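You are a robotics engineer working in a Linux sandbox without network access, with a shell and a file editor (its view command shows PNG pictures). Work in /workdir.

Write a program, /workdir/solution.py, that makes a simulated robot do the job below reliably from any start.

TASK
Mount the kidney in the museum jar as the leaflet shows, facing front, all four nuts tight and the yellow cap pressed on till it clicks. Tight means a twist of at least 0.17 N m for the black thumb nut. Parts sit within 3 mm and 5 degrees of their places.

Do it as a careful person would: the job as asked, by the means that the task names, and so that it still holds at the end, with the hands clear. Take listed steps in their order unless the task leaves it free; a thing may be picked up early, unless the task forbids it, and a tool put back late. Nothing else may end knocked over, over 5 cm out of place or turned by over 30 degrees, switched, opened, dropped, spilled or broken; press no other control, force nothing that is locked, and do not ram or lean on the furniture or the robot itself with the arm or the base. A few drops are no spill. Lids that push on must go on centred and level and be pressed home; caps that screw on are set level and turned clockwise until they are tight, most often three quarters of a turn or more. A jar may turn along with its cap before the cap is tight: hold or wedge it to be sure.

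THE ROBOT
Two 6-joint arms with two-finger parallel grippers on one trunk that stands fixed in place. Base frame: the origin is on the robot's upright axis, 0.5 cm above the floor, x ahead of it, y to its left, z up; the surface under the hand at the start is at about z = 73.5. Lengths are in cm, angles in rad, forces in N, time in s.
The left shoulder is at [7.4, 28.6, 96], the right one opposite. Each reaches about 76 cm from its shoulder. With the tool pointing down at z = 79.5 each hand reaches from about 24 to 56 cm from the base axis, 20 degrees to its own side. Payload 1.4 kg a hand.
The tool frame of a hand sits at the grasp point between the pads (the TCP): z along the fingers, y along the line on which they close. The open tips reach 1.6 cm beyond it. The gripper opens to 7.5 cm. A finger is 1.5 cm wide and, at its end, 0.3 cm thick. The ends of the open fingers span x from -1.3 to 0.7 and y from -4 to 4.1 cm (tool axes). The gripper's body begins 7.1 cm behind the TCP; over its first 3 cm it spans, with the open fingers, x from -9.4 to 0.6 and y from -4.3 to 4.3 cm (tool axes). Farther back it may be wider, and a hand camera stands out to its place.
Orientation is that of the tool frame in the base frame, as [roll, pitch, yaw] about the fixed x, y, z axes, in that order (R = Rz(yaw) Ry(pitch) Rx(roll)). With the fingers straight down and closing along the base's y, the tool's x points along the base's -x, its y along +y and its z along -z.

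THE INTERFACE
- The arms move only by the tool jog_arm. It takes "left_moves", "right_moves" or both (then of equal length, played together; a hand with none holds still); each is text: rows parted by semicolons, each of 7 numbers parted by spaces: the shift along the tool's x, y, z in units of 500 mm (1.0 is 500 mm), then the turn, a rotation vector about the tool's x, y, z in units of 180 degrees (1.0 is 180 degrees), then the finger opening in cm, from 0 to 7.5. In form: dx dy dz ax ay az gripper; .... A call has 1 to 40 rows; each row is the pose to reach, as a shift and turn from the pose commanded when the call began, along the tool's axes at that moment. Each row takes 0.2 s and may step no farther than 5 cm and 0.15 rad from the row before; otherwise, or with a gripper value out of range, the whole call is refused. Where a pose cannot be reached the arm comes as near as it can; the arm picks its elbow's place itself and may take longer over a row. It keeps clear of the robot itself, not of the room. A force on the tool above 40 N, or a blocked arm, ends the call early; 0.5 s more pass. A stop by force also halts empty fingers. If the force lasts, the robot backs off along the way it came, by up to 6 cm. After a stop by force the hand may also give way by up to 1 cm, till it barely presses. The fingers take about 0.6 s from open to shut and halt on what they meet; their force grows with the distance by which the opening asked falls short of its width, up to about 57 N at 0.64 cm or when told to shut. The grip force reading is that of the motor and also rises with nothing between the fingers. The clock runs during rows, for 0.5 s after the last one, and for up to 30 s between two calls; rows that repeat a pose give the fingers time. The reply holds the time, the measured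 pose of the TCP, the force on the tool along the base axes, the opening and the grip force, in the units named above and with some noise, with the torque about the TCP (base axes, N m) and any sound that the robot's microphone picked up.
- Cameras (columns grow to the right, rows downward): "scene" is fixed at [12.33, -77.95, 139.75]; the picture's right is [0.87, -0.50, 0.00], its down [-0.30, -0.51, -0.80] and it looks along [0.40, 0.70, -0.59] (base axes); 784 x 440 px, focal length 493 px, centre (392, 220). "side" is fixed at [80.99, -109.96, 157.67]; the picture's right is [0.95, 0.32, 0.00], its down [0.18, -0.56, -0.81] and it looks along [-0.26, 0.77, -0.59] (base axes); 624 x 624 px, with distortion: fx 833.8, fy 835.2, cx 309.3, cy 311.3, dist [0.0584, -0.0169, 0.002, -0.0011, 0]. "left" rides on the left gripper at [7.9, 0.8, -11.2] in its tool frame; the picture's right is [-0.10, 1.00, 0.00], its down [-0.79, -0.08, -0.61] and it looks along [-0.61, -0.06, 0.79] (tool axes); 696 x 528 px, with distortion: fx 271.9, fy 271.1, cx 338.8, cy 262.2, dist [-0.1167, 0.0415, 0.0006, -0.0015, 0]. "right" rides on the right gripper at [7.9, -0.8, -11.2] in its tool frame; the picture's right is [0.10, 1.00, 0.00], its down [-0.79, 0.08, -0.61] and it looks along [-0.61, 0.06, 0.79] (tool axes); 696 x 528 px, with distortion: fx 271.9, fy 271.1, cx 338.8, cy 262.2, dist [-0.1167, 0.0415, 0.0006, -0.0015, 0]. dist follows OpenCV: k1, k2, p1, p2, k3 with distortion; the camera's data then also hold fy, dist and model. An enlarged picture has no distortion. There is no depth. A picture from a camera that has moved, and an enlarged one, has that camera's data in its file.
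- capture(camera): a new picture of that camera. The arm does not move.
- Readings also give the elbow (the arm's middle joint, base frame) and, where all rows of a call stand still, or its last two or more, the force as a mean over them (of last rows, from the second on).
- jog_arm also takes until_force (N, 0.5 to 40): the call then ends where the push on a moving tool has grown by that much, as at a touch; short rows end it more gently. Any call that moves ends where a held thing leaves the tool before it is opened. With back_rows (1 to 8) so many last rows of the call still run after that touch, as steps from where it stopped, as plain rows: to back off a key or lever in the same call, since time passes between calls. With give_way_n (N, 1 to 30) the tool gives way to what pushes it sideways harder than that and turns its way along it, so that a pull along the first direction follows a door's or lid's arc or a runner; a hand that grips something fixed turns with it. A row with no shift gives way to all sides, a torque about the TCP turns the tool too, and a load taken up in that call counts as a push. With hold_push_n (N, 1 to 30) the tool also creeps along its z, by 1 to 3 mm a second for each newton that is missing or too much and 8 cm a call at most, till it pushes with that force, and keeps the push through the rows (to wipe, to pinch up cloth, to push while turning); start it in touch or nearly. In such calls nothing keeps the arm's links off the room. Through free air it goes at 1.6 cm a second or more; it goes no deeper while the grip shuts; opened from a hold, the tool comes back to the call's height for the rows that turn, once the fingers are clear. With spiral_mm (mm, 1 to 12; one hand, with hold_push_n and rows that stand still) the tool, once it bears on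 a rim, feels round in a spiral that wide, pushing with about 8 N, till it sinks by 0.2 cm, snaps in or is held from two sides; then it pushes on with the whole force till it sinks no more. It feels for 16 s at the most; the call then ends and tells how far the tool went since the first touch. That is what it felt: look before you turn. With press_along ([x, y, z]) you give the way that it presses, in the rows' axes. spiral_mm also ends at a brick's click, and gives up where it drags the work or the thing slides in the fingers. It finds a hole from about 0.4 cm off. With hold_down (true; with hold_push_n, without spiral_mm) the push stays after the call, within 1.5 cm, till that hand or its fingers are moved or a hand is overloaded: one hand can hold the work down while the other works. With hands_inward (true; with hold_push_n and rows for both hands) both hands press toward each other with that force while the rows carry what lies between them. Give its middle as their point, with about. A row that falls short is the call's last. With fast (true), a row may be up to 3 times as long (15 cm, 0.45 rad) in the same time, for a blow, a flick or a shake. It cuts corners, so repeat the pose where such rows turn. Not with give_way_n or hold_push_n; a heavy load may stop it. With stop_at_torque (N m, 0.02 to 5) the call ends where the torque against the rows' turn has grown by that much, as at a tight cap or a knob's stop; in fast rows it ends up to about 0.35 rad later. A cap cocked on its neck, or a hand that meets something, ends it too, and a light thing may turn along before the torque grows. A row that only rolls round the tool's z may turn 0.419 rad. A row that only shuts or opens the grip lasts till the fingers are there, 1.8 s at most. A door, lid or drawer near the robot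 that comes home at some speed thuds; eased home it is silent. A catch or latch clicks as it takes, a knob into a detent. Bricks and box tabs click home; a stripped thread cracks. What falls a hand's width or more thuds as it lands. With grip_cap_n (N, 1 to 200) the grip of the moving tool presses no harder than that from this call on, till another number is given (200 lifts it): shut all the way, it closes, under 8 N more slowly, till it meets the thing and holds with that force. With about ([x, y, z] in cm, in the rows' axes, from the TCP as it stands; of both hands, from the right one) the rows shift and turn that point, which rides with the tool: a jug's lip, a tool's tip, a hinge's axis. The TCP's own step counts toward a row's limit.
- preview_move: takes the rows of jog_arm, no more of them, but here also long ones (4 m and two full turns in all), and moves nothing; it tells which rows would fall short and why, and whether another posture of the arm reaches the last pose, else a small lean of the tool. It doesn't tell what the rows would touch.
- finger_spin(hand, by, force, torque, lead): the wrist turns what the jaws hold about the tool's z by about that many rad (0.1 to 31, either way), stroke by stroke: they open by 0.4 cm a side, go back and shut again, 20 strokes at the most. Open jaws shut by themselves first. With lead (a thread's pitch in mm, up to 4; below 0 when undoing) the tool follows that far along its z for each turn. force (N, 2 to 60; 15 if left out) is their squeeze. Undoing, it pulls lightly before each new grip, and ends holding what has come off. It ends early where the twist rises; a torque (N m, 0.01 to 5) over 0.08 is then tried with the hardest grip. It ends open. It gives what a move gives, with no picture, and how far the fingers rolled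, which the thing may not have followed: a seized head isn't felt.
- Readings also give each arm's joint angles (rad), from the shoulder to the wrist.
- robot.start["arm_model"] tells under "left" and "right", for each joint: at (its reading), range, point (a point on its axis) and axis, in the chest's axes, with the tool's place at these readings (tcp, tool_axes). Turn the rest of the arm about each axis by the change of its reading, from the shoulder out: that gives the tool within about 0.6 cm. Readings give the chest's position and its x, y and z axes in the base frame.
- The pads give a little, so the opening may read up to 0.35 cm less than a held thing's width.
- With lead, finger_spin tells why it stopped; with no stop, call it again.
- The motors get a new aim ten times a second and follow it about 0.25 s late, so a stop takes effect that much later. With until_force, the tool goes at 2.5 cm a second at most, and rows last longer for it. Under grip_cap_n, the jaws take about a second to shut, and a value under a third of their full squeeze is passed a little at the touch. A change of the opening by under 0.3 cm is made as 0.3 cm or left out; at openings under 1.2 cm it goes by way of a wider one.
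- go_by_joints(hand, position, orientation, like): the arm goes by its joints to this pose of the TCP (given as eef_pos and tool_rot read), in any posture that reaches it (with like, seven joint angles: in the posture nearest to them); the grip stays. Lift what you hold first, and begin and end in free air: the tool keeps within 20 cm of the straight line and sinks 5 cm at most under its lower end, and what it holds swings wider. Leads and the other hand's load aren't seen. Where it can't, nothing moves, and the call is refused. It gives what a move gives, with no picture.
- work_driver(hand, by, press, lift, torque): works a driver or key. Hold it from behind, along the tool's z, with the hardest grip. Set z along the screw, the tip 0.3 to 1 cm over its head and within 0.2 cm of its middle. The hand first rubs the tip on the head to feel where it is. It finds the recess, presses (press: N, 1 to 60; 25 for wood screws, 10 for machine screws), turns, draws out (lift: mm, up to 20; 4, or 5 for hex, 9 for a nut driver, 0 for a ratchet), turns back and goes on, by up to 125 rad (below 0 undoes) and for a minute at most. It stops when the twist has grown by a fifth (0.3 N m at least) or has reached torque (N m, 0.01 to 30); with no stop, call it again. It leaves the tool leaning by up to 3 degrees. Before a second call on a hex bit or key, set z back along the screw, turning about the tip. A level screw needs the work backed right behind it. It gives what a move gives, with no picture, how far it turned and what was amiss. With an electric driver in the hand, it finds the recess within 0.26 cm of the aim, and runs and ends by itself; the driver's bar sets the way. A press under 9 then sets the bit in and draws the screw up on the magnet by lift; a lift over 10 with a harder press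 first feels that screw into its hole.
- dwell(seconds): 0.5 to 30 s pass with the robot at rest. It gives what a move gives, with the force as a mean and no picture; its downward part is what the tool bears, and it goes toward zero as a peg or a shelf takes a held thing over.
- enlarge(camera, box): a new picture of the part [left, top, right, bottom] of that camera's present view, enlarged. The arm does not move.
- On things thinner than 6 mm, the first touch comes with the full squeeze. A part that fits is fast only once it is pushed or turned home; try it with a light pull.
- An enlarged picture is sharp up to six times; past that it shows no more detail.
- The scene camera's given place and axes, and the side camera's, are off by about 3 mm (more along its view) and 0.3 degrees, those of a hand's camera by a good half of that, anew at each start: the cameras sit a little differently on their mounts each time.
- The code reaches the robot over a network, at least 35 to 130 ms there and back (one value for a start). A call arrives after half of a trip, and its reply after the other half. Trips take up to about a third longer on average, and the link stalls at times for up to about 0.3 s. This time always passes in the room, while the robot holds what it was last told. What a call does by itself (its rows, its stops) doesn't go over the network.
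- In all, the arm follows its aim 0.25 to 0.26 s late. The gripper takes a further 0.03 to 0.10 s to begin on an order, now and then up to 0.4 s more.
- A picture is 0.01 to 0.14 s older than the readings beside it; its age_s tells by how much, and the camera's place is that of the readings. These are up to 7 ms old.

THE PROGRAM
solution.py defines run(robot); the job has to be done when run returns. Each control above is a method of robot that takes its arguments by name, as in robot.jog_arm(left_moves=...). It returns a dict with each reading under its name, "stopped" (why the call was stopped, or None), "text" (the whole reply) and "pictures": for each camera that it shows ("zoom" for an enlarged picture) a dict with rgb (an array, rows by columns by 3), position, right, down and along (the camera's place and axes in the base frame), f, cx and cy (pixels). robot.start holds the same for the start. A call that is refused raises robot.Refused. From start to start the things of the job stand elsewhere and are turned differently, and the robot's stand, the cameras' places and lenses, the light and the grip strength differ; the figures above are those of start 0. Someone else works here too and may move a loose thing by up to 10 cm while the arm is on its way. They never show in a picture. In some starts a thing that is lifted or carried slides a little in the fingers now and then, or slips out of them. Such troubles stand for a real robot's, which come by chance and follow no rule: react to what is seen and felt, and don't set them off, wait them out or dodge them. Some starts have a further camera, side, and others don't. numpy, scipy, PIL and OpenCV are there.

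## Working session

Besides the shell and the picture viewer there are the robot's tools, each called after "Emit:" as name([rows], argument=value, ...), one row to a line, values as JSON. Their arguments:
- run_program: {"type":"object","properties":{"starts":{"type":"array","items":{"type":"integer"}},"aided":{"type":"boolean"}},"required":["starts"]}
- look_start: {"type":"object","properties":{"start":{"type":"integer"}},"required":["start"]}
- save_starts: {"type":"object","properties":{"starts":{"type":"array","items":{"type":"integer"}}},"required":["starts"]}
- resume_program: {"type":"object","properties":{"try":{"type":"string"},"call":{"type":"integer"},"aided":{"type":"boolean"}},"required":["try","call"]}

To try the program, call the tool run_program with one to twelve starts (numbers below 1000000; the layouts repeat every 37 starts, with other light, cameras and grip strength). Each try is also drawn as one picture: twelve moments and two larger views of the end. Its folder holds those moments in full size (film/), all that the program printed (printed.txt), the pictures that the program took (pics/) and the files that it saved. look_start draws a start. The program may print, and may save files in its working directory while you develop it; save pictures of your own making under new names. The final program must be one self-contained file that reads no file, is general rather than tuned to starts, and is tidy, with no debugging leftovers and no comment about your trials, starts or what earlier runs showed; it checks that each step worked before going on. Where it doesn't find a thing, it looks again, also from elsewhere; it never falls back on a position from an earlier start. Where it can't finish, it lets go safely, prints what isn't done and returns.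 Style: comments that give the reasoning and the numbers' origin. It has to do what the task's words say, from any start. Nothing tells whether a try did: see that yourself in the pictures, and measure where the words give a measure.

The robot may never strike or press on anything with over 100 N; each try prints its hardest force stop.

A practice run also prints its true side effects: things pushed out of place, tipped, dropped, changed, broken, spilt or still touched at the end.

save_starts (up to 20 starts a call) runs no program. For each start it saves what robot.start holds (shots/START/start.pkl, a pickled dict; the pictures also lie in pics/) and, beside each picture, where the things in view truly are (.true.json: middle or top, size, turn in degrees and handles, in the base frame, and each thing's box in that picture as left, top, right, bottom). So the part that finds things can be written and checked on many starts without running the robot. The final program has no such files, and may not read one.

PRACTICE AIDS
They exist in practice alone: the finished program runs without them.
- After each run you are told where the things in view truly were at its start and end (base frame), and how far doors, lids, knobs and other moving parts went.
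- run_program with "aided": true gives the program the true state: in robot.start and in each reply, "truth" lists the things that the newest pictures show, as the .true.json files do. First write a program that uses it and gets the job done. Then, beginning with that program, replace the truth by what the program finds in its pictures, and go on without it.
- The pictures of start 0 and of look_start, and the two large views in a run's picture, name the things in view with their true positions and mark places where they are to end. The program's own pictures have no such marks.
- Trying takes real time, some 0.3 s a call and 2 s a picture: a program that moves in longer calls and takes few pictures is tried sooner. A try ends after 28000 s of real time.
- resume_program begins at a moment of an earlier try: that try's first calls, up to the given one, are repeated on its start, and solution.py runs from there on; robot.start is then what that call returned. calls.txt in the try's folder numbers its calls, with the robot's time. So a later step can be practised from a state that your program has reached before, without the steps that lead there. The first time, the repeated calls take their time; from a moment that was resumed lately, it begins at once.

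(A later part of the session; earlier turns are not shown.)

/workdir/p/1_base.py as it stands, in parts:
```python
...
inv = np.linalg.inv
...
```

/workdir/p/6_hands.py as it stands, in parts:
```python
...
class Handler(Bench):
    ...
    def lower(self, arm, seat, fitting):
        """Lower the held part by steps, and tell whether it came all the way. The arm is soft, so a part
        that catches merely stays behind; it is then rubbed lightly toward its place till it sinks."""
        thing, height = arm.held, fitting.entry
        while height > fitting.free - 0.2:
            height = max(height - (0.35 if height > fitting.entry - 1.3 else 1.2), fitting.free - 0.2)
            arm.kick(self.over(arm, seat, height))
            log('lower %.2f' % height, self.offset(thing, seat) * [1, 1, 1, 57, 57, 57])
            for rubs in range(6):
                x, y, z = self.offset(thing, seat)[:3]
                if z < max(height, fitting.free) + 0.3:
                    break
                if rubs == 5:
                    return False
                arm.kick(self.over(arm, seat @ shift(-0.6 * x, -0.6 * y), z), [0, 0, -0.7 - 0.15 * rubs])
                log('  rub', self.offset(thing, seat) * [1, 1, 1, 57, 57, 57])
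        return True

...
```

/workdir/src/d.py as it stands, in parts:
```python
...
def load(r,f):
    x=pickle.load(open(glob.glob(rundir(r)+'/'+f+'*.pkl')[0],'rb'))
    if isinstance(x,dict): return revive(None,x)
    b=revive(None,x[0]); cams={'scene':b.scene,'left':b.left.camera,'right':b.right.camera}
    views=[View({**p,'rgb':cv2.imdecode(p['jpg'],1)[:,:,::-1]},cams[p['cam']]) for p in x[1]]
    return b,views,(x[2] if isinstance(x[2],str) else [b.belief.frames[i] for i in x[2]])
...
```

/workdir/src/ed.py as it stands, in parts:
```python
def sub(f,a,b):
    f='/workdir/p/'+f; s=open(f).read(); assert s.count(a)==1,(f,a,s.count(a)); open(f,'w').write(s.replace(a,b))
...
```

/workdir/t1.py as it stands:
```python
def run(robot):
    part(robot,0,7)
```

View /workdir/v/m.jpg

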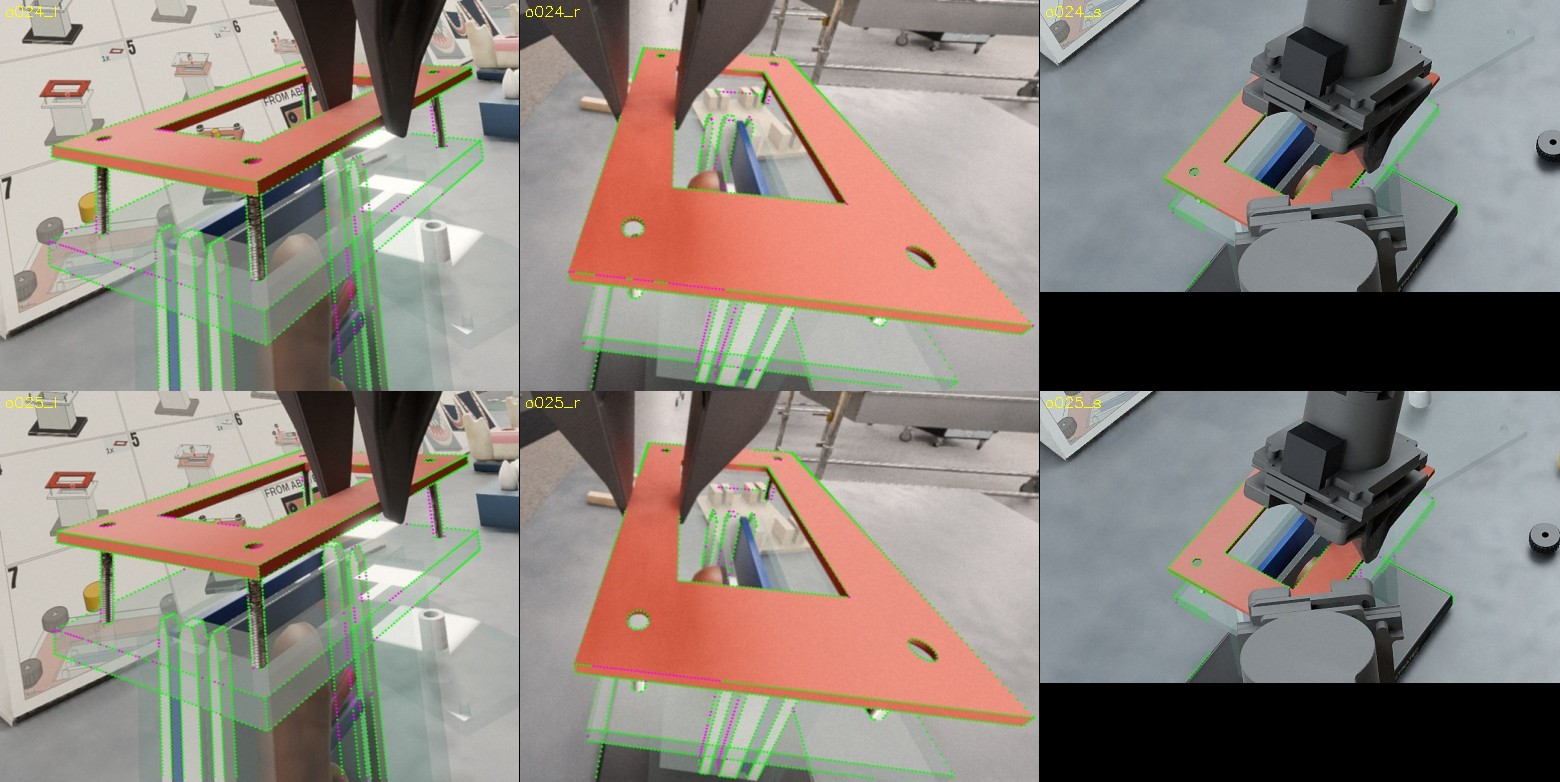

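```bash
cd /workdir && for d in runs/040_start*; do echo $d; sed -n '/STEP 6/,/STEP 7/p' $d/log.txt | sed 's/  */ /g' | grep -E 'grip |gasket \(-?0' | head -2 | cut -c1-140;  sed -n '/STEP 6/,/STEP 7/p' $d/log.txt | sed 's/  */ /g' | grep -E 'lower 0.1|rub' | tail -2; done; grep -n "PAD_HEIGHT\|^PAD\|THREAD_START\|^STUD_TOP\|^LID_TOP\|^CAP_\|^FLANGE_TOP" p/[12]*.py
```

```text
runs/040_start1
[167 217s] grip right 0.8351362872867885 (0.47 -4.05 1.29 | 180.0 25.0 -0.0)
[195 251s] o022 1.3s r:0.92/0.74 l:0.88/0.77 s:0.98/0.81 gasket (-0.15 -4.05 0.96 | -179.7 24.8 0.1) d0.34; jar (53.88 -7.34 0.00 | 0.0 0.0 
[1257 1419s] rub [ 0.04 -0.07 0.69 -0.01 0.02 0.02]
[1258 1421s] rub [ 0.05 -0.08 0.7 -0.04 -0. -0.08]
runs/040_start11
[162 216s] grip right 1.3351247640483117 (0.31 -4.05 1.35 | 180.0 15.0 -0.0)
[185 249s] o022 1.1s r:0.93/0.85 l:0.90/0.79 s:0.94/0.81 gasket (-0.06 -4.05 1.15 | -180.0 15.1 0.0) d0.29; jar (48.20 -7.54 0.00 | 0.0 0.0 
[201 268s] lower 0.13 [ 0.05 -0.05 0.4 -0.25 -0.22 -0.03]
[202 270s] lower 0.10 [ 0.08 -0.02 0.5 0.17 0.09 -0.08]
runs/040_start2
[208 268s] grip left 2.514243637462472 (-0.65 -4.05 1.16 | 180.0 37.5 180.0)
[239 307s] o030 1.3s l:0.93/0.78 r:0.92/0.74 s:0.95/0.77 gasket (0.18 4.05 1.35 | -180.0 -37.5 180.0) d0.07; jar (54.03 -0.34 -0.00 | 0.0 0.
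[270 342s] lower 0.13 [ 0.05 0. 0.36 -0.02 -0.26 0.16]
[271 343s] lower 0.10 [ 0.05 0.01 0.34 0. -0.28 0.16]
runs/040_start28
[346 371s] grip right 2.4729987964922375 (0.82 -4.05 0.97 | 180.0 52.5 -0.0)
[375 403s] o043 0.9s r:0.87/0.78 l:0.92/0.78 s:0.96/0.79 gasket (0.52 -4.05 1.28 | -180.0 53.1 -0.1) d0.15; jar (52.18 -1.15 -0.00 | 0.0 0.0
[391 422s] lower 0.13 [-0.05 -0.01 0.22 0.13 0.11 0. ]
[392 423s] lower 0.10 [-0.04 -0.01 0.18 0.03 -0.01 0.05]
runs/040_start3
[269 344s] grip left 2.04998412155895 (0.35 4.05 1.34 | 180.0 17.5 -0.0)
[294 381s] o037 0.8s l:0.95/0.82 r:0.94/0.79 s:0.94/0.85 gasket (0.03 4.05 1.32 | 179.9 17.7 -0.1) d0.08; jar (50.15 5.14 0.00 | 0.0 0.0 -82
[307 396s] lower 0.13 [ 0. -0. 0.36 -0.09 0.05 -0.08]
[308 397s] lower 0.10 [ 0.03 -0.02 0.4 -0.18 0.03 0.21]
runs/040_start4
[262 388s] grip left 2.9527791409348865 (-0.58 4.05 1.22 | 180.0 32.5 180.0)
[285 414s] o037 1.4s l:0.86/0.74 r:0.90/0.67 s:0.91/0.81 gasket (0.16 -4.09 1.35 | 180.0 -32.1 179.9) d0.06; jar (51.91 8.94 0.00 | 0.0 0.0 
[326 464s] lower 0.13 [ 0.1 0.05 0.34 0.11 -0.15 -0.09]
[327 465s] lower 0.10 [ 0.1 0.03 0.58 0.21 -0.27 -0.21]
runs/040_start6
[277 341s] grip left 2.9250576065649527 (-0.61 -4.05 1.19 | 180.0 35.0 180.0)
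[299 370s] o038 0.8s l:0.94/0.81 r:0.90/0.83 s:0.94/0.82 gasket (0.24 4.05 1.33 | 179.9 -35.1 180.0) d0.06; jar (55.72 8.90 0.00 | -0.0 0.0 
[325 398s] lower 0.13 [ 0.05 0.06 0.36 0.17 -0.09 -0.06]
[326 400s] lower 0.10 [ 0.05 0.04 0.35 0.16 -0.08 -0.06]
runs/040_start7
[194 259s] grip left 2.9335198905219353 (0.51 4.05 1.26 | 180.0 27.5 -0.0)
[224 305s] o029 0.8s l:0.92/0.69 r:0.92/0.80 s:0.94/0.82 gasket (0.10 4.03 1.36 | 180.0 27.2 0.0) d0.06; jar (50.13 1.51 0.00 | -0.0 0.0 -92
[236 320s] lower 0.13 [-0.04 0.07 0.27 0.21 0.21 -0.06]
[237 321s] lower 0.10 [-0.03 0.04 0.28 0.2 0.09 -0.04]
p/1_base.py:102:PAD = (-0.05, 0.0, 1.0)    # the middle of a fingertip's gripping face, in tool axes
p/1_base.py:103:PAD_HEIGHT = 0.78          # how far the tip's lowest corner lies under it, at 25 to 55 degrees of lean
p/2_shapes.py:14:STUD_TOP = 16.73
p/2_shapes.py:16:FLANGE_TOP = 14.0
p/2_shapes.py:20:LID_TOP = FLANGE_TOP + GASKET_THICKNESS + LID_THICKNESS
p/2_shapes.py:24:THREAD_START, PITCH = 0.48, 0.08              # a nut slides down its stud to this height over the lid; M5
p/2_shapes.py:25:CAP_HEIGHT = 1.6
p/2_shapes.py:26:CAP_DEPTH, CAP_SNAP = 1.28, 0.12              # how far the cap goes over the neck, and the last of that under force
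```

```bash
cd /workdir && cat p/4_arms.py p/7_slide.py
```

```text
# ---------------------------------------------------------------------------
# Cameras and arms.
# ---------------------------------------------------------------------------

class Camera(Frame):
    def __init__(self, robot, belief, name, parent, parent_as_read, spread):
        self.robot, self.name, self.lens = robot, name, robot.start["pictures"][name]
        T = shift(*self.lens["position"])
        T[:3, :3] = Rotation.from_matrix(np.array([self.lens[k] for k in ("right", "down", "along")]).T).as_matrix()
        super().__init__(belief, inv(parent_as_read) @ T, parent, spread)
        self.size = np.array(self.lens["rgb"].shape[1::-1])

    def pixels(self, seen):
        """Where points given in the camera's axes fall in its plain, distorted picture."""
        flat = (seen[..., :2] / np.maximum(seen[..., 2:], 0.1)).clip(-3, 3)
        k1, k2 = self.lens.get("dist", (0, 0))[:2]
        r2 = (flat ** 2).sum(-1, keepdims=True)
        return flat * (1 + k1 * r2 + k2 * r2 ** 2) * self.lens["f"] + [self.lens["cx"], self.lens["cy"]]

    def sees(self, points):
        pixels = self.pixels(apply(inv(self.pose), points))
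        return (pixels > 3).all(1) & (pixels < self.size - 3).all(1) & ~self.belief.hidden(self.pose[:3, 3], points)

    def look(self, points=None, margin=1.0):
        """A picture, enlarged as far as it still holds these points with a margin in cm."""
        box = np.r_[0, 0, self.size]
        if points is not None:
            seen = apply(inv(self.pose), points)
            pixels = self.pixels(np.vstack([seen + [m, m, 0] for m in both(margin)])).clip(0, self.size)
            low, high = pixels.min(0), pixels.max(0)
            size = self.size * np.clip(((high - low) / self.size).max(), 1 / 6, 1)
            corner = np.clip((low + high - size) / 2, 0, self.size - size)
            box = np.r_[corner, corner + size]
        reply = self.robot.enlarge(camera=self.name, box=box.round().astype(int).tolist())
        return View(reply["pictures"]["zoom"], self)


def row_length(A, B):
    """The size of a step from A to B in cm, such that a row's 0.15 rad count as much as its 5 cm."""
    D = inv(A) @ B
    return np.maximum(norm(D[..., :3, 3]), 5 / 0.15 * Rotation.from_matrix(D[..., :3, :3]).magnitude())


class Arm:
    """One arm. Motion is planned in joint readings and sent as rows of tool poses."""

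    FRICTION = np.array([2.8, 5.7, 2.2, 3.8, 3.7, 3.3]) * 1e-3      # how far a joint stops short, measured (rad)
    STIFFNESS = np.array([80, 80, 80, 10, 10, 10]) * 100.0          # measured, N cm per rad
    TREMOR = 0.06                                                   # how far a move ends off by chance, measured (cm)
    MOST_TRIM = np.array([0, 0.05, 0.05, 0.08, 0.08, 0.05])         # what about 5 N at the fingers take (rad)

    def __init__(self, robot, belief, side, on_reply):
        self.robot, self.side, self.on_reply = robot, side, on_reply
        self.outward = 1 if side == "left" else -1
        self.shoulder = Frame(belief, SHOULDERS[side], None, [0.6, 0.6, 0.6, 0.015, 0.02, 0.015])
        self.tool = Tool(belief, self.shoulder)
        self.take(robot.start)
        self.camera = Camera(robot, belief, side, self.tool, SHOULDERS[side] @ forward(self.q),
                             [0.17, 0.17, 0.25, 0.004, 0.004, 0.004])
        self.opening = 7.5
        self.told = self.q              # the posture last commanded
        self.trim = np.zeros(6)         # what has to be added to a command to make up for a load
        self.held = None

    def take(self, reply):
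        """Take in new readings. The TCP reads finer than the joints do, so it refines them."""
        r, mirror = reply[self.side + "_joint angles"], -self.outward
        q = np.array([mirror * r[0], r[1], r[3] - np.pi / 2, r[4], mirror * (np.pi / 2 - r[5]), mirror * r[6]])
        J = jacobian(q)[:3]
        miss = reply[self.side + "_eef_pos"] - (SHOULDERS[self.side] @ forward(q))[:3, 3]
        self.tool.read(q + J.T @ np.linalg.solve(J @ J.T + np.eye(3) * (0.008 / 0.0006) ** 2, miss))
        self.shoulder.shape = arm_shape(self.q)
        self.force, self.torque = (np.array(reply[self.side + key]) for key in ("_force", "_ft_torque"))
        self.width = max(float(reply[self.side + "_width"]), 0)
        self.tool.shape = hand_shape(round(self.width, 1))

    def find_fingers(self):
        """Learn how the camera sits on the hand from where it shows the fingertips."""
        hand, self.tool.shape, self.tool.placed = self.tool.shape, finger_outline(self.width), False
        view = self.camera.look(apply(self.pose, self.tool.shape.edges[:, :3]))
        self.tool.belief.observe([view], [self.tool])
        self.tool.shape, self.tool.placed = hand, True

    @property
    def q(self):
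        return self.tool.readings

    @property
    def pose(self):
        return self.tool.pose

    def pose_at(self, q):
        return self.shoulder.pose @ forward(q + self.tool.error(q))

    def solve(self, T):
        """The readings at which the true tool is at T, and the ease of that posture:
        the cm of reach or the tenths of a rad to a joint's limit, whichever is less."""
        true, reach = inverse(inv(self.shoulder.pose) @ T)
        q = true - self.tool.error(true)
        q = true - self.tool.error(q)
        reach = np.minimum(reach, inverse(forward(q))[1])
        limits = np.minimum(np.minimum(q, true) - LOWEST, HIGHEST - np.maximum(q, true)).min(-1)
        return q, np.minimum(10 * limits, reach)

    def balls(self, q, opening=None, load=True):
        """The arm at these postures as balls: their middles and their radii."""
        frames = [self.shoulder.pose @ F for F in links(q + self.tool.error(q))]
        hand = hand_balls(round(self.width if opening is None else opening, 1))
        if self.held and load:
            hand = np.vstack([hand, np.pad(apply(self.held.value, self.held.shape.points), ((0, 0), (0, 1)))])
        parts = [(frames[6], hand), (frames[3], WRIST_BALLS), (frames[2], FOREARM_BALLS)]
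        return np.concatenate([apply(F, b[:, :3]) for F, b in parts], -2), np.concatenate([b[:, 3] for _, b in parts])

    def play(self, postures, openings=None, **options):
        """Send postures as rows, in as many calls as it takes. Returns the last reply."""
        postures = np.array(postures)
        openings = np.full(len(postures), self.opening) if openings is None else openings
        done = 0
        while done < len(postures):
            steps = np.array([gap(forward(self.told), T) for T in forward(postures[done:done + 40])])
            # A rotation vector wraps round at half a turn.
            steps = steps[np.maximum.accumulate(norm(steps[:, 3:])) < 2.8]
            rows = np.c_[steps[:, :3] / 50, steps[:, 3:] / np.pi, openings[done:done + len(steps)]]
            options[self.side + "_moves"] = "; ".join(" ".join(f"{v:.6f}" for v in row) for row in rows)
            reply = self.robot.jog_arm(**options)
            done += len(steps)
            self.told, self.opening = postures[done - 1], openings[done - 1]
            self.on_reply(reply)
            if reply["stopped"]:
                self.told = self.q + self.trim
                kind = Slipped if "left the tool" in reply["stopped"] else Trouble
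                raise kind(f"the {self.side} arm {reply['stopped']}")
        return reply

    def follow(self, corners, pace=4.0):
        """Go through postures, at most `pace` cm a row, starting and ending gently."""
        corners = np.vstack([self.told, np.atleast_2d(corners) + self.trim])
        fine = np.vstack([np.linspace(a, b, 12) for a, b in zip(corners, corners[1:])])
        T = forward(fine)
        along = np.r_[0, np.cumsum(np.maximum(row_length(T[:-1], T[1:]), 25 * np.abs(np.diff(fine, axis=0)).max(1)))]
        n = int(along[-1] / pace + 2.5)
        strides = np.minimum(np.minimum(np.arange(n), np.arange(n)[::-1]) * 0.4 + 0.4, 1)
        at = np.cumsum(strides) / strides.sum() * along[-1]
        self.play(np.array([np.interp(at, along, joint) for joint in fine.T]).T, fast=pace > 4.8)

    def line(self, T, start=None):
        """Poses about 1 cm apart on the straight way to T."""
        start = self.pose if start is None else start
        step = gap(start, T)
        n = int(max(norm(step[:3]), 20 * norm(step[3:]))) + 1
        return np.array([nudge(start, step * (i + 1) / n) for i in range(n)])

    def glide(self, T, pace=1.5):
        """Straight to T."""
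        q, ease = self.solve(self.line(T))
        if ease.min() < 0.02:
            raise Trouble(f"the {self.side} arm can't reach there")
        onward = np.tanh((q - np.vstack([self.q, q[:-1]])) / 0.001)
        self.follow(q + self.FRICTION * onward, pace)

    def back_off(self, T):
        """Slowly toward T, as far as the joints allow."""
        self.follow(np.vstack([self.q, self.solve(self.line(T))[0]]).clip(LOWEST, HIGHEST), 1.0)

    def kick(self, T, force=(0, 0, 0)):
        """A fine step to T, with the pads bearing on what they touch with a force (N). Friction holds
        each joint back, so it is told to go a little too far, then eased. Returns what they fell short by."""
        q, ease = self.solve(T)
        if ease < 0.02:
            raise Trouble(f"the {self.side} arm can't reach there")
        aim, way = q + self.wind_up(q, force), np.tanh(((q - self.q) / 0.0011) ** 3)
        if row_length(forward(self.told), forward(aim + self.trim)) > 4:
            self.follow(aim)
        self.play([aim + self.trim + extra * self.FRICTION * way for extra in (1.6, 0.5)])
        return q - self.q

    def wind_up(self, q, force):
        """The joints act as springs: how far each has to be told beyond its place for a force at the pads."""
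        return jacobian(q, PAD)[:3].T @ force / self.STIFFNESS

    def settle(self, T, points=(PAD,), within=0.06, tries=8):
        """In free air, bring points of the tool close to where they are at T. Their height matters less."""
        step = gap(self.pose, T)
        if norm(step[:3]) > 0.7 or norm(step[3:]) > 0.04:
            self.glide(T)
        for _ in range(tries):
            miss = (apply(T, points) - apply(self.pose, points)) * [1, 1, 0.5]
            if norm(miss).max() < within and norm(gap(self.pose, T)[3:]) < within / 5:
                break
            # What a joint falls short by, beyond friction and tremor, tells how far the load pulls it.
            lag = self.kick(T)
            chance = self.FRICTION + self.TREMOR * norm(inv(jacobian(self.q))[:, :3])
            self.trim = (self.trim + 0.8 * lag - 0.6 * lag.clip(-chance, chance)).clip(-self.MOST_TRIM, self.MOST_TRIM)

    def fingers(self, opening, force=None):
        """Set the opening; with a force, shut on something no harder than that."""
        self.play([self.told] * 2, [opening] * 2, **({"grip_cap_n": force} if force else {}))


# ---------------------------------------------------------------------------
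# Sliding things on the table. The wrists bend too little to take the sheets
# from any side, so the holder, and at times the jar, is turned toward the arm
# first, and afterwards put back.
# ---------------------------------------------------------------------------

def slid(T, steps):
    """A pose on the table after steps of x, y and yaw."""
    x, y, yaw = np.moveaxis(steps, -1, 0)
    return shift(x, y) @ T @ turn("z", yaw)


def slide_between(A, B):
    return np.concatenate([(B - A)[..., :2, 3], wrap(yaw_of(B) - yaw_of(A))[..., None]], -1)


ARC = np.array([1, 1, 7])      # weighs such a step: a turn counts as its arc at the edge of the holder or jar


@dataclass
class Hold:
    grips: np.ndarray      # tool poses on the thing, at several leans
    width: float           # of the thing between the fingers
    approach: np.ndarray   # the shift from which they come
    drawback: float        # what it costs in merit, being less firm than others


class Slider(Handler):
    def __init__(self, robot):
        super().__init__(robot)
        self.homes = {}        # where the things that get slid have to end
        self.sliding = None    # the one that is being slid just now

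    def holds(self, thing):
        """The ways to hold a thing for sliding it."""
        if thing is self.jar:      # across the flange
            places = [(6.7, 0, 13.65, 0, 3.0, 0)]
        else:                      # across a front block; aslant, with the next block or without, the hand clears the kidney
            places = [(5, -3.4, 2.6, 0, 2.76, 0), (5, -2.41, 2.6, 49, 4.2, 0), (5.16, -3.4, 2.6, 25, 3.25, 0.8)]
        for x, y, z, slant, width, drawback in places:
            for side in -1, 1:
                way = shift(side * x, y, z) @ turn("z", (90 + side * slant) * DEG)
                approach = shift(z=2) if thing is self.jar else way @ shift(-2, 0, 1.2) @ inv(way)
                yield Hold(way @ leaning(0, np.arange(22, 62, 3) * DEG), width, approach, drawback)

    def space(self, thing, poses):
        """For each of some poses of a thing, its clearance from the other things."""
        points = apply(poses, thing.shape.points)
        return np.min([box_distance(apply(inv(t.pose), points), t.shape.boxes).min(-1)
                       for t in self.things if t.known and thing not in t.chain()], 0)

    def plan_slide(self, thing, goals, merits, least):
        """The step to the best of some goals that a hand can slide a thing to with at least so much ease,
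        with that arm and its hold."""
        steps, family, options = slide_between(thing.pose, goals), self.family(thing), []
        for hold in self.holds(thing):
            for arm in self.arms:
                at_first = np.min([self.comfort(arm, thing.pose @ T @ hold.grips, hold.width + 0.7, [thing])
                                   for T in (np.eye(4), hold.approach)], 0)
                usable = hold.grips[(at_first > 0.4) & (arm.solve(thing.pose @ hold.grips)[1] > least)]
                at_last = arm.solve(goals[:, None] @ usable)[1]
                options += [(merits[i] + 0.1 * min(ease.max(), at_first.max(), 3) - hold.drawback, steps[i], arm, hold,
                             usable[ease > least]) for i, ease in enumerate(at_last) if (ease > least).any()]
        for _, step, arm, hold, usable in sorted(options, key=lambda option: -option[0]):
            path, opening = slid(thing.pose, np.linspace(step, 0, 5)), hold.width + 0.7
            space = self.space(thing, path)
            if space.min() < min(space[-1] - 0.01, 1.0):
                continue
            ease = self.comfort(arm, thing.pose @ usable, opening, [thing])
            for T in path[0] @ hold.approach, *path:
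                left = ease > 0.4
                ease[left] = np.minimum(ease[left], self.comfort(arm, T @ usable[left], opening, family, 0.5))
            if ease.max() > 0.4:
                return step, arm, usable[ease.argmax()], hold.width, hold.approach
        return None

    def drag(self, arm, thing, width, step):
        """Shut the fingers on a thing and move it by a step. The soft arm has to be told ahead of where it is."""
        start, on_tool = thing.pose, inv(arm.pose) @ thing.pose
        length, told, riding = norm(step * ARC), 0, on_tool

        def gone(T):
            return (slide_between(start, T) * ARC) @ unit(step * ARC)

        self.pinch(arm, thing, width, 50 if thing is self.jar else 20)
        for second_go in False, True:
            if second_go:          # the grip yields by up to 10 degrees: see by how much, and make up for it
                thing.may_slide(0.7)
                self.look(self.eyes(arm)[::-1], self.family(thing))
                riding = inv(arm.pose) @ thing.pose
            # A lead of 2.5 cm is more than twice what the jar takes: then the thing is up against something.
            while gone(thing.pose) < length - 0.2 and told < gone(arm.pose @ on_tool) + 2.5:
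                stride = np.clip(length - gone(thing.pose), 0.25, 0.6)
                T = slid(start, step * (told + stride) / length) @ inv(on_tool)
                if arm.solve(T)[1] < 0.05:
                    break
                told += stride
                arm.kick(T)
                thing.value = slid(thing.value, slide_between(thing.pose, arm.pose @ riding))
                log('slide %.1f %.1f of %.1f' % (told, gone(thing.pose), length), short(inv(start) @ arm.pose @ on_tool), arm.width, arm.torque)

    def slide(self, thing, step, arm, grip, width, approach):
        """Go to a thing, slide it by a step, let go and see where it has got to."""
        arm.fingers(width + 0.7)
        self.travel(arm, thing.pose @ approach @ grip, slid(thing.pose, np.linspace(0, step, 3)) @ grip)
        arm.settle(thing.pose @ approach @ grip, within=0.2)
        self.confirm([thing], [arm.camera])
        for share in 1, 0.5, 0:
            T = shift(*approach[:3, 3] * share) @ grip
            arm.glide(thing.pose @ T, 0.5)
            self.look([arm.camera], self.family(thing))
            arm.settle(thing.pose @ T, within=0.12, tries=4)
        self.sliding = thing
        self.drag(arm, thing, width, step)
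        arm.back_off(arm.pose)
        arm.fingers(width + 0.6)
        arm.back_off(thing.pose @ approach @ inv(thing.pose) @ arm.pose)
        thing.may_slide(0.5)
        self.confirm([thing], self.eyes(arm))
        self.sliding = None

    def slide_to_best(self, thing, goals, merit):
        """Slide a thing till none of the goals has much more merit than where it stands."""
        merits = merit(goals)
        for _ in range(4):
            better = merits > merit(thing.pose) + 0.7
            choice = thing, goals[better], merits[better]
            plan = better.any() and (self.plan_slide(*choice, 1.5) or self.plan_slide(*choice, 0.5))
            log('plan', thing.name, merit(thing.pose), merits.max(), plan and (plan[0] * [1, 1, 57.3], plan[1].side, short(plan[2])))
            if not plan:
                break
            self.slide(thing, *plan)

    def round_home(self, thing, distance, angle):
        """Poses within these limits of where a thing stood. The jar is only turned: held by
        its top, it would tip sooner than slide."""
        x, y, _ = slide_between(self.homes[thing], thing.pose)
        places = ([x], [y]) if thing is self.jar else [np.linspace(-distance, distance, 9)] * 2
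        steps = grid(*places, np.arange(-angle, angle + 1, 4) * DEG)
        return slid(self.homes[thing], steps[(norm(steps[:, :2]) <= distance) | (thing is self.jar)])

    def bring_in_reach(self, thing, ease_at, distance, angle):
        """Move a thing, as little as will do and within these limits, to where the work on it is easy."""
        def merit(poses):
            ease, step = ease_at(poses), slide_between(self.homes[thing], poses)
            too_far = (abs(step[..., 2]) / DEG - angle).clip(0, None)
            return 2.5 * np.tanh(ease.clip(0, None) / 1.2) + ease.clip(None, 0) - 0.1 * norm(step * ARC) - 0.3 * too_far
        self.slide_to_best(thing, self.round_home(thing, distance, angle), merit)

    def far(self, thing, poses):
        """Things may end 5 cm and 30 degrees from where they stood: the share of that which poses take up."""
        step = slide_between(self.homes[thing], poses)
        return np.maximum(norm(step[..., :2]) / 5, abs(step[..., 2]) / (30 * DEG))

    def put_back(self, thing):
        if self.far(thing, thing.pose) > 0.6:
            self.slide_to_best(thing, self.round_home(thing, 4, 24), lambda poses: -2 * self.far(thing, poses))
        if self.far(thing, thing.pose) > 0.92:
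            raise Trouble(f"I can't get the {thing.name} back to its place")
```

```bash
cd /workdir && sed -n '176,190p' runs/040_start1/calls.txt | cut -c1-260; cat p/9_dev.py | head -120
```

```text
176 192.5 s dwell
177 192.5 s enlarge
178 193.7 s jog_arm
179 194.6 s jog_arm
180 195.6 s jog_arm
181 196.6 s jog_arm
182 197.5 s jog_arm
183 198.5 s jog_arm
184 199.4 s jog_arm
185 200.4 s jog_arm
186 202.7 s jog_arm
187 204.5 s jog_arm
188 209.7 s jog_arm
189 213.4 s jog_arm
190 214.3 s jog_arm


# ===== development harness (not part of the final program) =====
import time, pickle, sys, traceback, json
np.set_printoptions(precision=2, suppress=True, linewidth=200)
DEV = dict(calls=0, pics=0, t0=time.time(), n=0, bench=None, truth={}, clock=0, save=True)
LOGF = open('log.txt', 'a')


def log(*a):
    print('[%d %.0fs]' % (DEV['calls'], time.time() - DEV['t0']), *a, file=LOGF, flush=True)


def short(T):
    e = Rotation.from_matrix(T[:3, :3]).as_euler('xyz') / DEG
    return '(%.2f %.2f %.2f | %.1f %.1f %.1f)' % (*T[:3, 3], *e)


class Spy:
    def __init__(s, robot, start=None):
        s.r = robot; s.start = start or robot.start; s.Refused = getattr(robot, 'Refused', None)

    def __getattr__(s, name):
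        f = getattr(s.r, name)

        def g(**kw):
            DEV['calls'] += 1
            r = f(**kw)
            DEV['clock'] = r.get('clock', DEV['clock'])
            if 'left_width' in r: DEV['last'] = r
            if name in ('enlarge', 'capture'): DEV['pics'] += 1
            if r.get('truth'): DEV['truth'] = r['truth']
            extra = [l for l in r['text'].split('\n') if l and not l.startswith(('clock', 'left_', 'right_', 'chest', 'left joints allow', 'right joints allow'))]
            if r['stopped'] or (extra and name not in ('enlarge', 'capture')): log('  <', name, r['stopped'], extra)
            return r
        return g


_observe = Belief.observe


def observe(self, views, things):
    before = {t: t.value for t in things}; t0 = time.time()
    if isinstance(things[0], Tool):
        fits = _observe(self, views, things); log('fingers', np.array(fits[things[0]]), views[0].camera.value[:3, 3]); return fits
    if DEV['save']:
        pickle.dump((state(DEV['bench']), [pack(v) for v in views], [self.frames.index(t) for t in things]), open('s%03d.pkl' % (DEV['n'] + 1), 'wb'))
    fits = _observe(self, views, things)
    t1 = time.time() - t0; DEV['n'] += 1; per = []
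    for v in views:
        im = v.rgb[:, :, ::-1].copy(); s = []
        for t in things:
            o = Outline(v, t)
            if len(o.points) >= 12:
                o.search(10); m = o.matches(); s.append('%.2f' % (m @ o.weight / o.weight.sum()))
                for p, k in zip(o.pixels, m): cv2.circle(im, tuple(int(x * 8) for x in p), 7, (0, 255, 0) if k > .4 else (255, 0, 255), -1, cv2.LINE_AA, 3)
            else: s.append('-')
        per.append(v.camera.name[0] + ':' + '/'.join(s))
        if DEV['save']: cv2.imwrite('o%03d_%s.jpg' % (DEV['n'], v.camera.name[0]), im, [cv2.IMWRITE_JPEG_QUALITY, 88])
    log('o%03d' % DEV['n'], '%.1fs' % t1, ' '.join(per), '; '.join('%s %s d%.2f' % (t.name[:6], short(t.value), norm(gap(before[t], t.value)[:3])) for t in things))
    return fits


Belief.observe = observe
_trouble = Trouble.__init__


def trouble_init(s, *a):
    Exception.__init__(s, *a); log('TROUBLE', *a)


Trouble.__init__ = trouble_init


def pack(v):
    return dict(cam=v.camera.name, f=v.f, cx=v.centre[0] + .5, cy=v.centre[1] + .5, jpg=cv2.imencode('.jpg', v.rgb[:, :, ::-1], [cv2.IMWRITE_JPEG_QUALITY, 96, cv2.IMWRITE_JPEG_SAMPLING_FACTOR, cv2.IMWRITE_JPEG_SAMPLING_FACTOR_444])[1])


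_bench = Bench.__init__


def bench_init(s, robot):
    _bench(s, robot if isinstance(robot, Spy) else Spy(robot)); DEV['bench'] = s; DEV['last'] = robot.start


Bench.__init__ = bench_init
_guesses = guesses


def guesses(views, kind, table, centre):
    DEV['g'] = DEV.get('g', 0) + 1; t0 = time.time()
    if DEV['save']: pickle.dump((state(DEV['bench']), [pack(v) for v in views], kind), open('g%02d_%s.pkl' % (DEV['g'], kind), 'wb'))
    r = _guesses(views, kind, table, centre)
    log('guess %.1fs' % (time.time() - t0), kind, ' '.join('%s(%.0f %.0f)' % (c.name[0], *p[:2]) for c, p, y in r[:7]))
    return r


def checkpoint(b, name):
    pickle.dump(state(b), open('cp_%s.pkl' % name, 'wb')); log('CHECKPOINT', name)


def state(b):
    F = b.belief.frames; ix = lambda f: None if f is None else F.index(f)
    st = dict(tracked=[t.tracked for t in b.things], calls=DEV['calls'], n=DEV['n'], cov=b.belief.covariance, frames=[(f.value, ix(f.parent), f.placed) for f in F],
              arms=[(a.told, a.trim, a.opening, ix(a.held), a.tool.slack) for a in b.arms],
              start={k: ({c: {**p, 'rgb': np.zeros(p['rgb'].shape[:2] + (0,))} for c, p in v.items()} if k == 'pictures' else v) for k, v in b.robot.start.items()},
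              last={k: v for k, v in DEV['last'].items() if k != 'pictures'},
              homes={ix(t): T for t, T in getattr(b, 'homes', {}).items()})
    return st


def revive(robot, st):
    if isinstance(st, str): st = pickle.load(open(st, 'rb'))
    b = [c for c in (globals().get("Job"), globals().get("Handler"), Bench) if c][0](Spy(robot, st['start'])); F = b.belief.frames
    b.on_reply(st['last']); DEV['last'] = st['last']
    b.belief.covariance = st['cov']
    for f, (v, p, k) in zip(F, st['frames']): f.value, f.parent, f.placed = v, None if p is None else F[p], k
    for a, (told, trim, o, h, q) in zip(b.arms, st['arms']): a.told, a.trim, a.opening, a.held, a.tool.slack = told, trim, o, None if h is None else F[h], q if np.ndim(q) == 0 else 0
    b.homes = {F[i]: T for i, T in st['homes'].items()}
    DEV['calls'], DEV['n'] = st['calls'], st['n']
```

```bash
cd /workdir && cat src/d.py; cat > /tmp/a.py <<'E'
import sys; sys.path.insert(0,'/workdir/src')
import pickle,numpy as np
from scipy.spatial.transform import Rotation
for run,n in (('040_start1',22),('040_start11',22),('040_start28',43),('040_start7',29)):
    st,views,th=pickle.load(open(f'/workdir/runs/{run}/s{n:03d}.pkl','rb'))
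    T=st['frames'][th[0]][0]; print(run,T[:3,3].round(2), np.degrees(Rotation.from_matrix(T[:3,:3]).as_euler('xyz')).round(1), np.linalg.inv(T)[:3,3].round(2))
    st,views,_=pickle.load(open(f'/workdir/runs/{run}/s{n+1:03d}.pkl','rb'))
    T=st['frames'][th[0]][0]; print('   ',T[:3,3].round(2), np.linalg.inv(T)[:3,3].round(2))
E
python3 /tmp/a.py
```

```text
import sys,json,glob,pickle,time
for f in sorted(glob.glob('/workdir/p/[1-8]*.py')): exec(compile(open(f).read(),f,'exec'))
np.set_printoptions(precision=2,suppress=True,linewidth=220)
LAY=pickle.load(open('/workdir/v/lay.pkl','rb'))
def camT(c):
    U,_,V=np.linalg.svd(np.array([c['right'],c['down'],c['along']]).T); T=shift(*c['position']); T[:3,:3]=U@V; return T
def montage(ims,f='a.jpg',cols=3,w=660,bgr=False,labels=None):
    h=int(w*524/696); o=[]
    for i,im in enumerate(ims):
        s=min(w/im.shape[1],h/im.shape[0]); im=cv2.resize(im if bgr else im[:,:,::-1],None,fx=s,fy=s,interpolation=cv2.INTER_AREA)[:h,:w]
        c=np.zeros((h,w,3),np.uint8); c[:im.shape[0],:im.shape[1]]=im; cv2.putText(c,str(labels[i] if labels else i),(4,16),0,0.55,(0,255,0),1); o.append(c)
    while len(o)%cols: o.append(o[0]*0)
    cv2.imwrite('/workdir/v/'+f,np.vstack([np.hstack(o[i:i+cols]) for i in range(0,len(o),cols)]),[cv2.IMWRITE_JPEG_QUALITY,90])

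import os; os.makedirs('/tmp/w',exist_ok=True); os.chdir('/tmp/w')
exec(compile(open('/workdir/p/9_dev.py').read(),'9_dev','exec')); LOGF=sys.stdout; DEV['save']=False
def rundir(r): return glob.glob('/workdir/runs/'+(r.replace('.','*_start') if '.' in r else r+'_*'))[0]
def load(r,f):
    x=pickle.load(open(glob.glob(rundir(r)+'/'+f+'*.pkl')[0],'rb'))
    if isinstance(x,dict): return revive(None,x)
    b=revive(None,x[0]); cams={'scene':b.scene,'left':b.left.camera,'right':b.right.camera}
    views=[View({**p,'rgb':cv2.imdecode(p['jpg'],1)[:,:,::-1]},cams[p['cam']]) for p in x[1]]
    return b,views,(x[2] if isinstance(x[2],str) else [b.belief.frames[i] for i in x[2]])
_st=pickle.load(open('/workdir/shots/0/start.pkl','rb'))
def ideal(k):
    b=Job(Spy(None,_st)); o=LAY[k]; b.table.value=shift(z=o['z'])
    for t,T in [(b.jar,o['jar']),(b.holder,o['holder']),(b.gasket,o['gasket']),(b.lid,o['lid']),(b.cap,o['cap'])]+list(zip(b.nuts,o['nuts'])): b.lay(t,T[:3,3],yaw_of(T))
    b.rest.put(b.table,shift(z=-REST_HEIGHT)@b.gasket.value,np.zeros(6))
    for a in b.arms: a.tool.readings=a.told=b.parking(a); a.shoulder.shape=arm_shape(a.q)
    return b
040_start1 [ 0.01 -4.15  1.24] [-1.799e+02  2.480e+01 -1.000e-01] [ 0.51 -4.14  1.14]
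    [-0.15 -4.05  0.96] [ 0.54 -4.05  0.83]
040_start11 [ 0.06 -4.07  1.41] [-1.8e+02  1.5e+01  1.0e-01] [ 0.31 -4.07  1.38]
    [-0.06 -4.05  1.15] [ 0.36 -4.05  1.09]
040_start28 [ 0.38 -4.09  1.25] [-179.6   52.8    0.2] [ 0.77 -4.08  1.07]
    [ 0.52 -4.05  1.28] [ 0.71 -4.05  1.2 ]
040_start7 [0.12 4.08 1.34] [1.798e+02 2.750e+01 1.000e-01] [0.51 4.07 1.26]
    [0.1  4.03 1.36] [0.53 4.03 1.26]
```

```bash
cd /workdir && cat src/ed.py; python3 - <<'E'
import sys; sys.path.insert(0,'/workdir/src')
from ed import *
sub('p/6_hands.py','''                if rubs == 5:
                    return False
''','''                if rubs == 5:      # when nearly down, it is the fingertips that have met the jar: the part drops the rest
                    return z < min(fitting.free + 1, fitting.entry - 1.3)
''')
E
./mk t1.py; grep -n "rubs == 5" solution.py
```

```text
def sub(f,a,b):
    f='/workdir/p/'+f; s=open(f).read(); assert s.count(a)==1,(f,a,s.count(a)); open(f,'w').write(s.replace(a,b))
def between(f,a,b,new):
    f='/workdir/p/'+f; s=open(f).read(); i=s.index(a); j=s.index(b,i) if b else len(s); open(f,'w').write(s[:i]+new+s[j:])
1502:                if rubs == 5:Traceback (most recent call last):
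  File "<stdin>", line 3, in <module>
  File "/workdir/src/ed.py", line 3, in sub
    f='/workdir/p/'+f; s=open(f).read(); assert s.count(a)==1,(f,a,s.count(a)); open(f,'w').write(s.replace(a,b))
                         ~~~~^^^
FileNotFoundError: [Errno 2] No such file or directory: '/workdir/p/p/6_hands.py'
```

```bash
cd /workdir && python3 - <<'E'
import sys; sys.path.insert(0,'/workdir/src')
from ed import *
sub('6_hands.py','''                if rubs == 5:
                    return False
''','''                if rubs == 5:      # when nearly down, it is the fingertips that have met the jar: the part drops the rest
                    return z < min(fitting.free + 1, fitting.entry - 1.3)
''')
E
./mk t1.py; grep -n "rubs == 5" solution.py
```

```text
1502:                if rubs == 5:      # when nearly down, it is the fingertips that have met the jar: the part drops the rest
```

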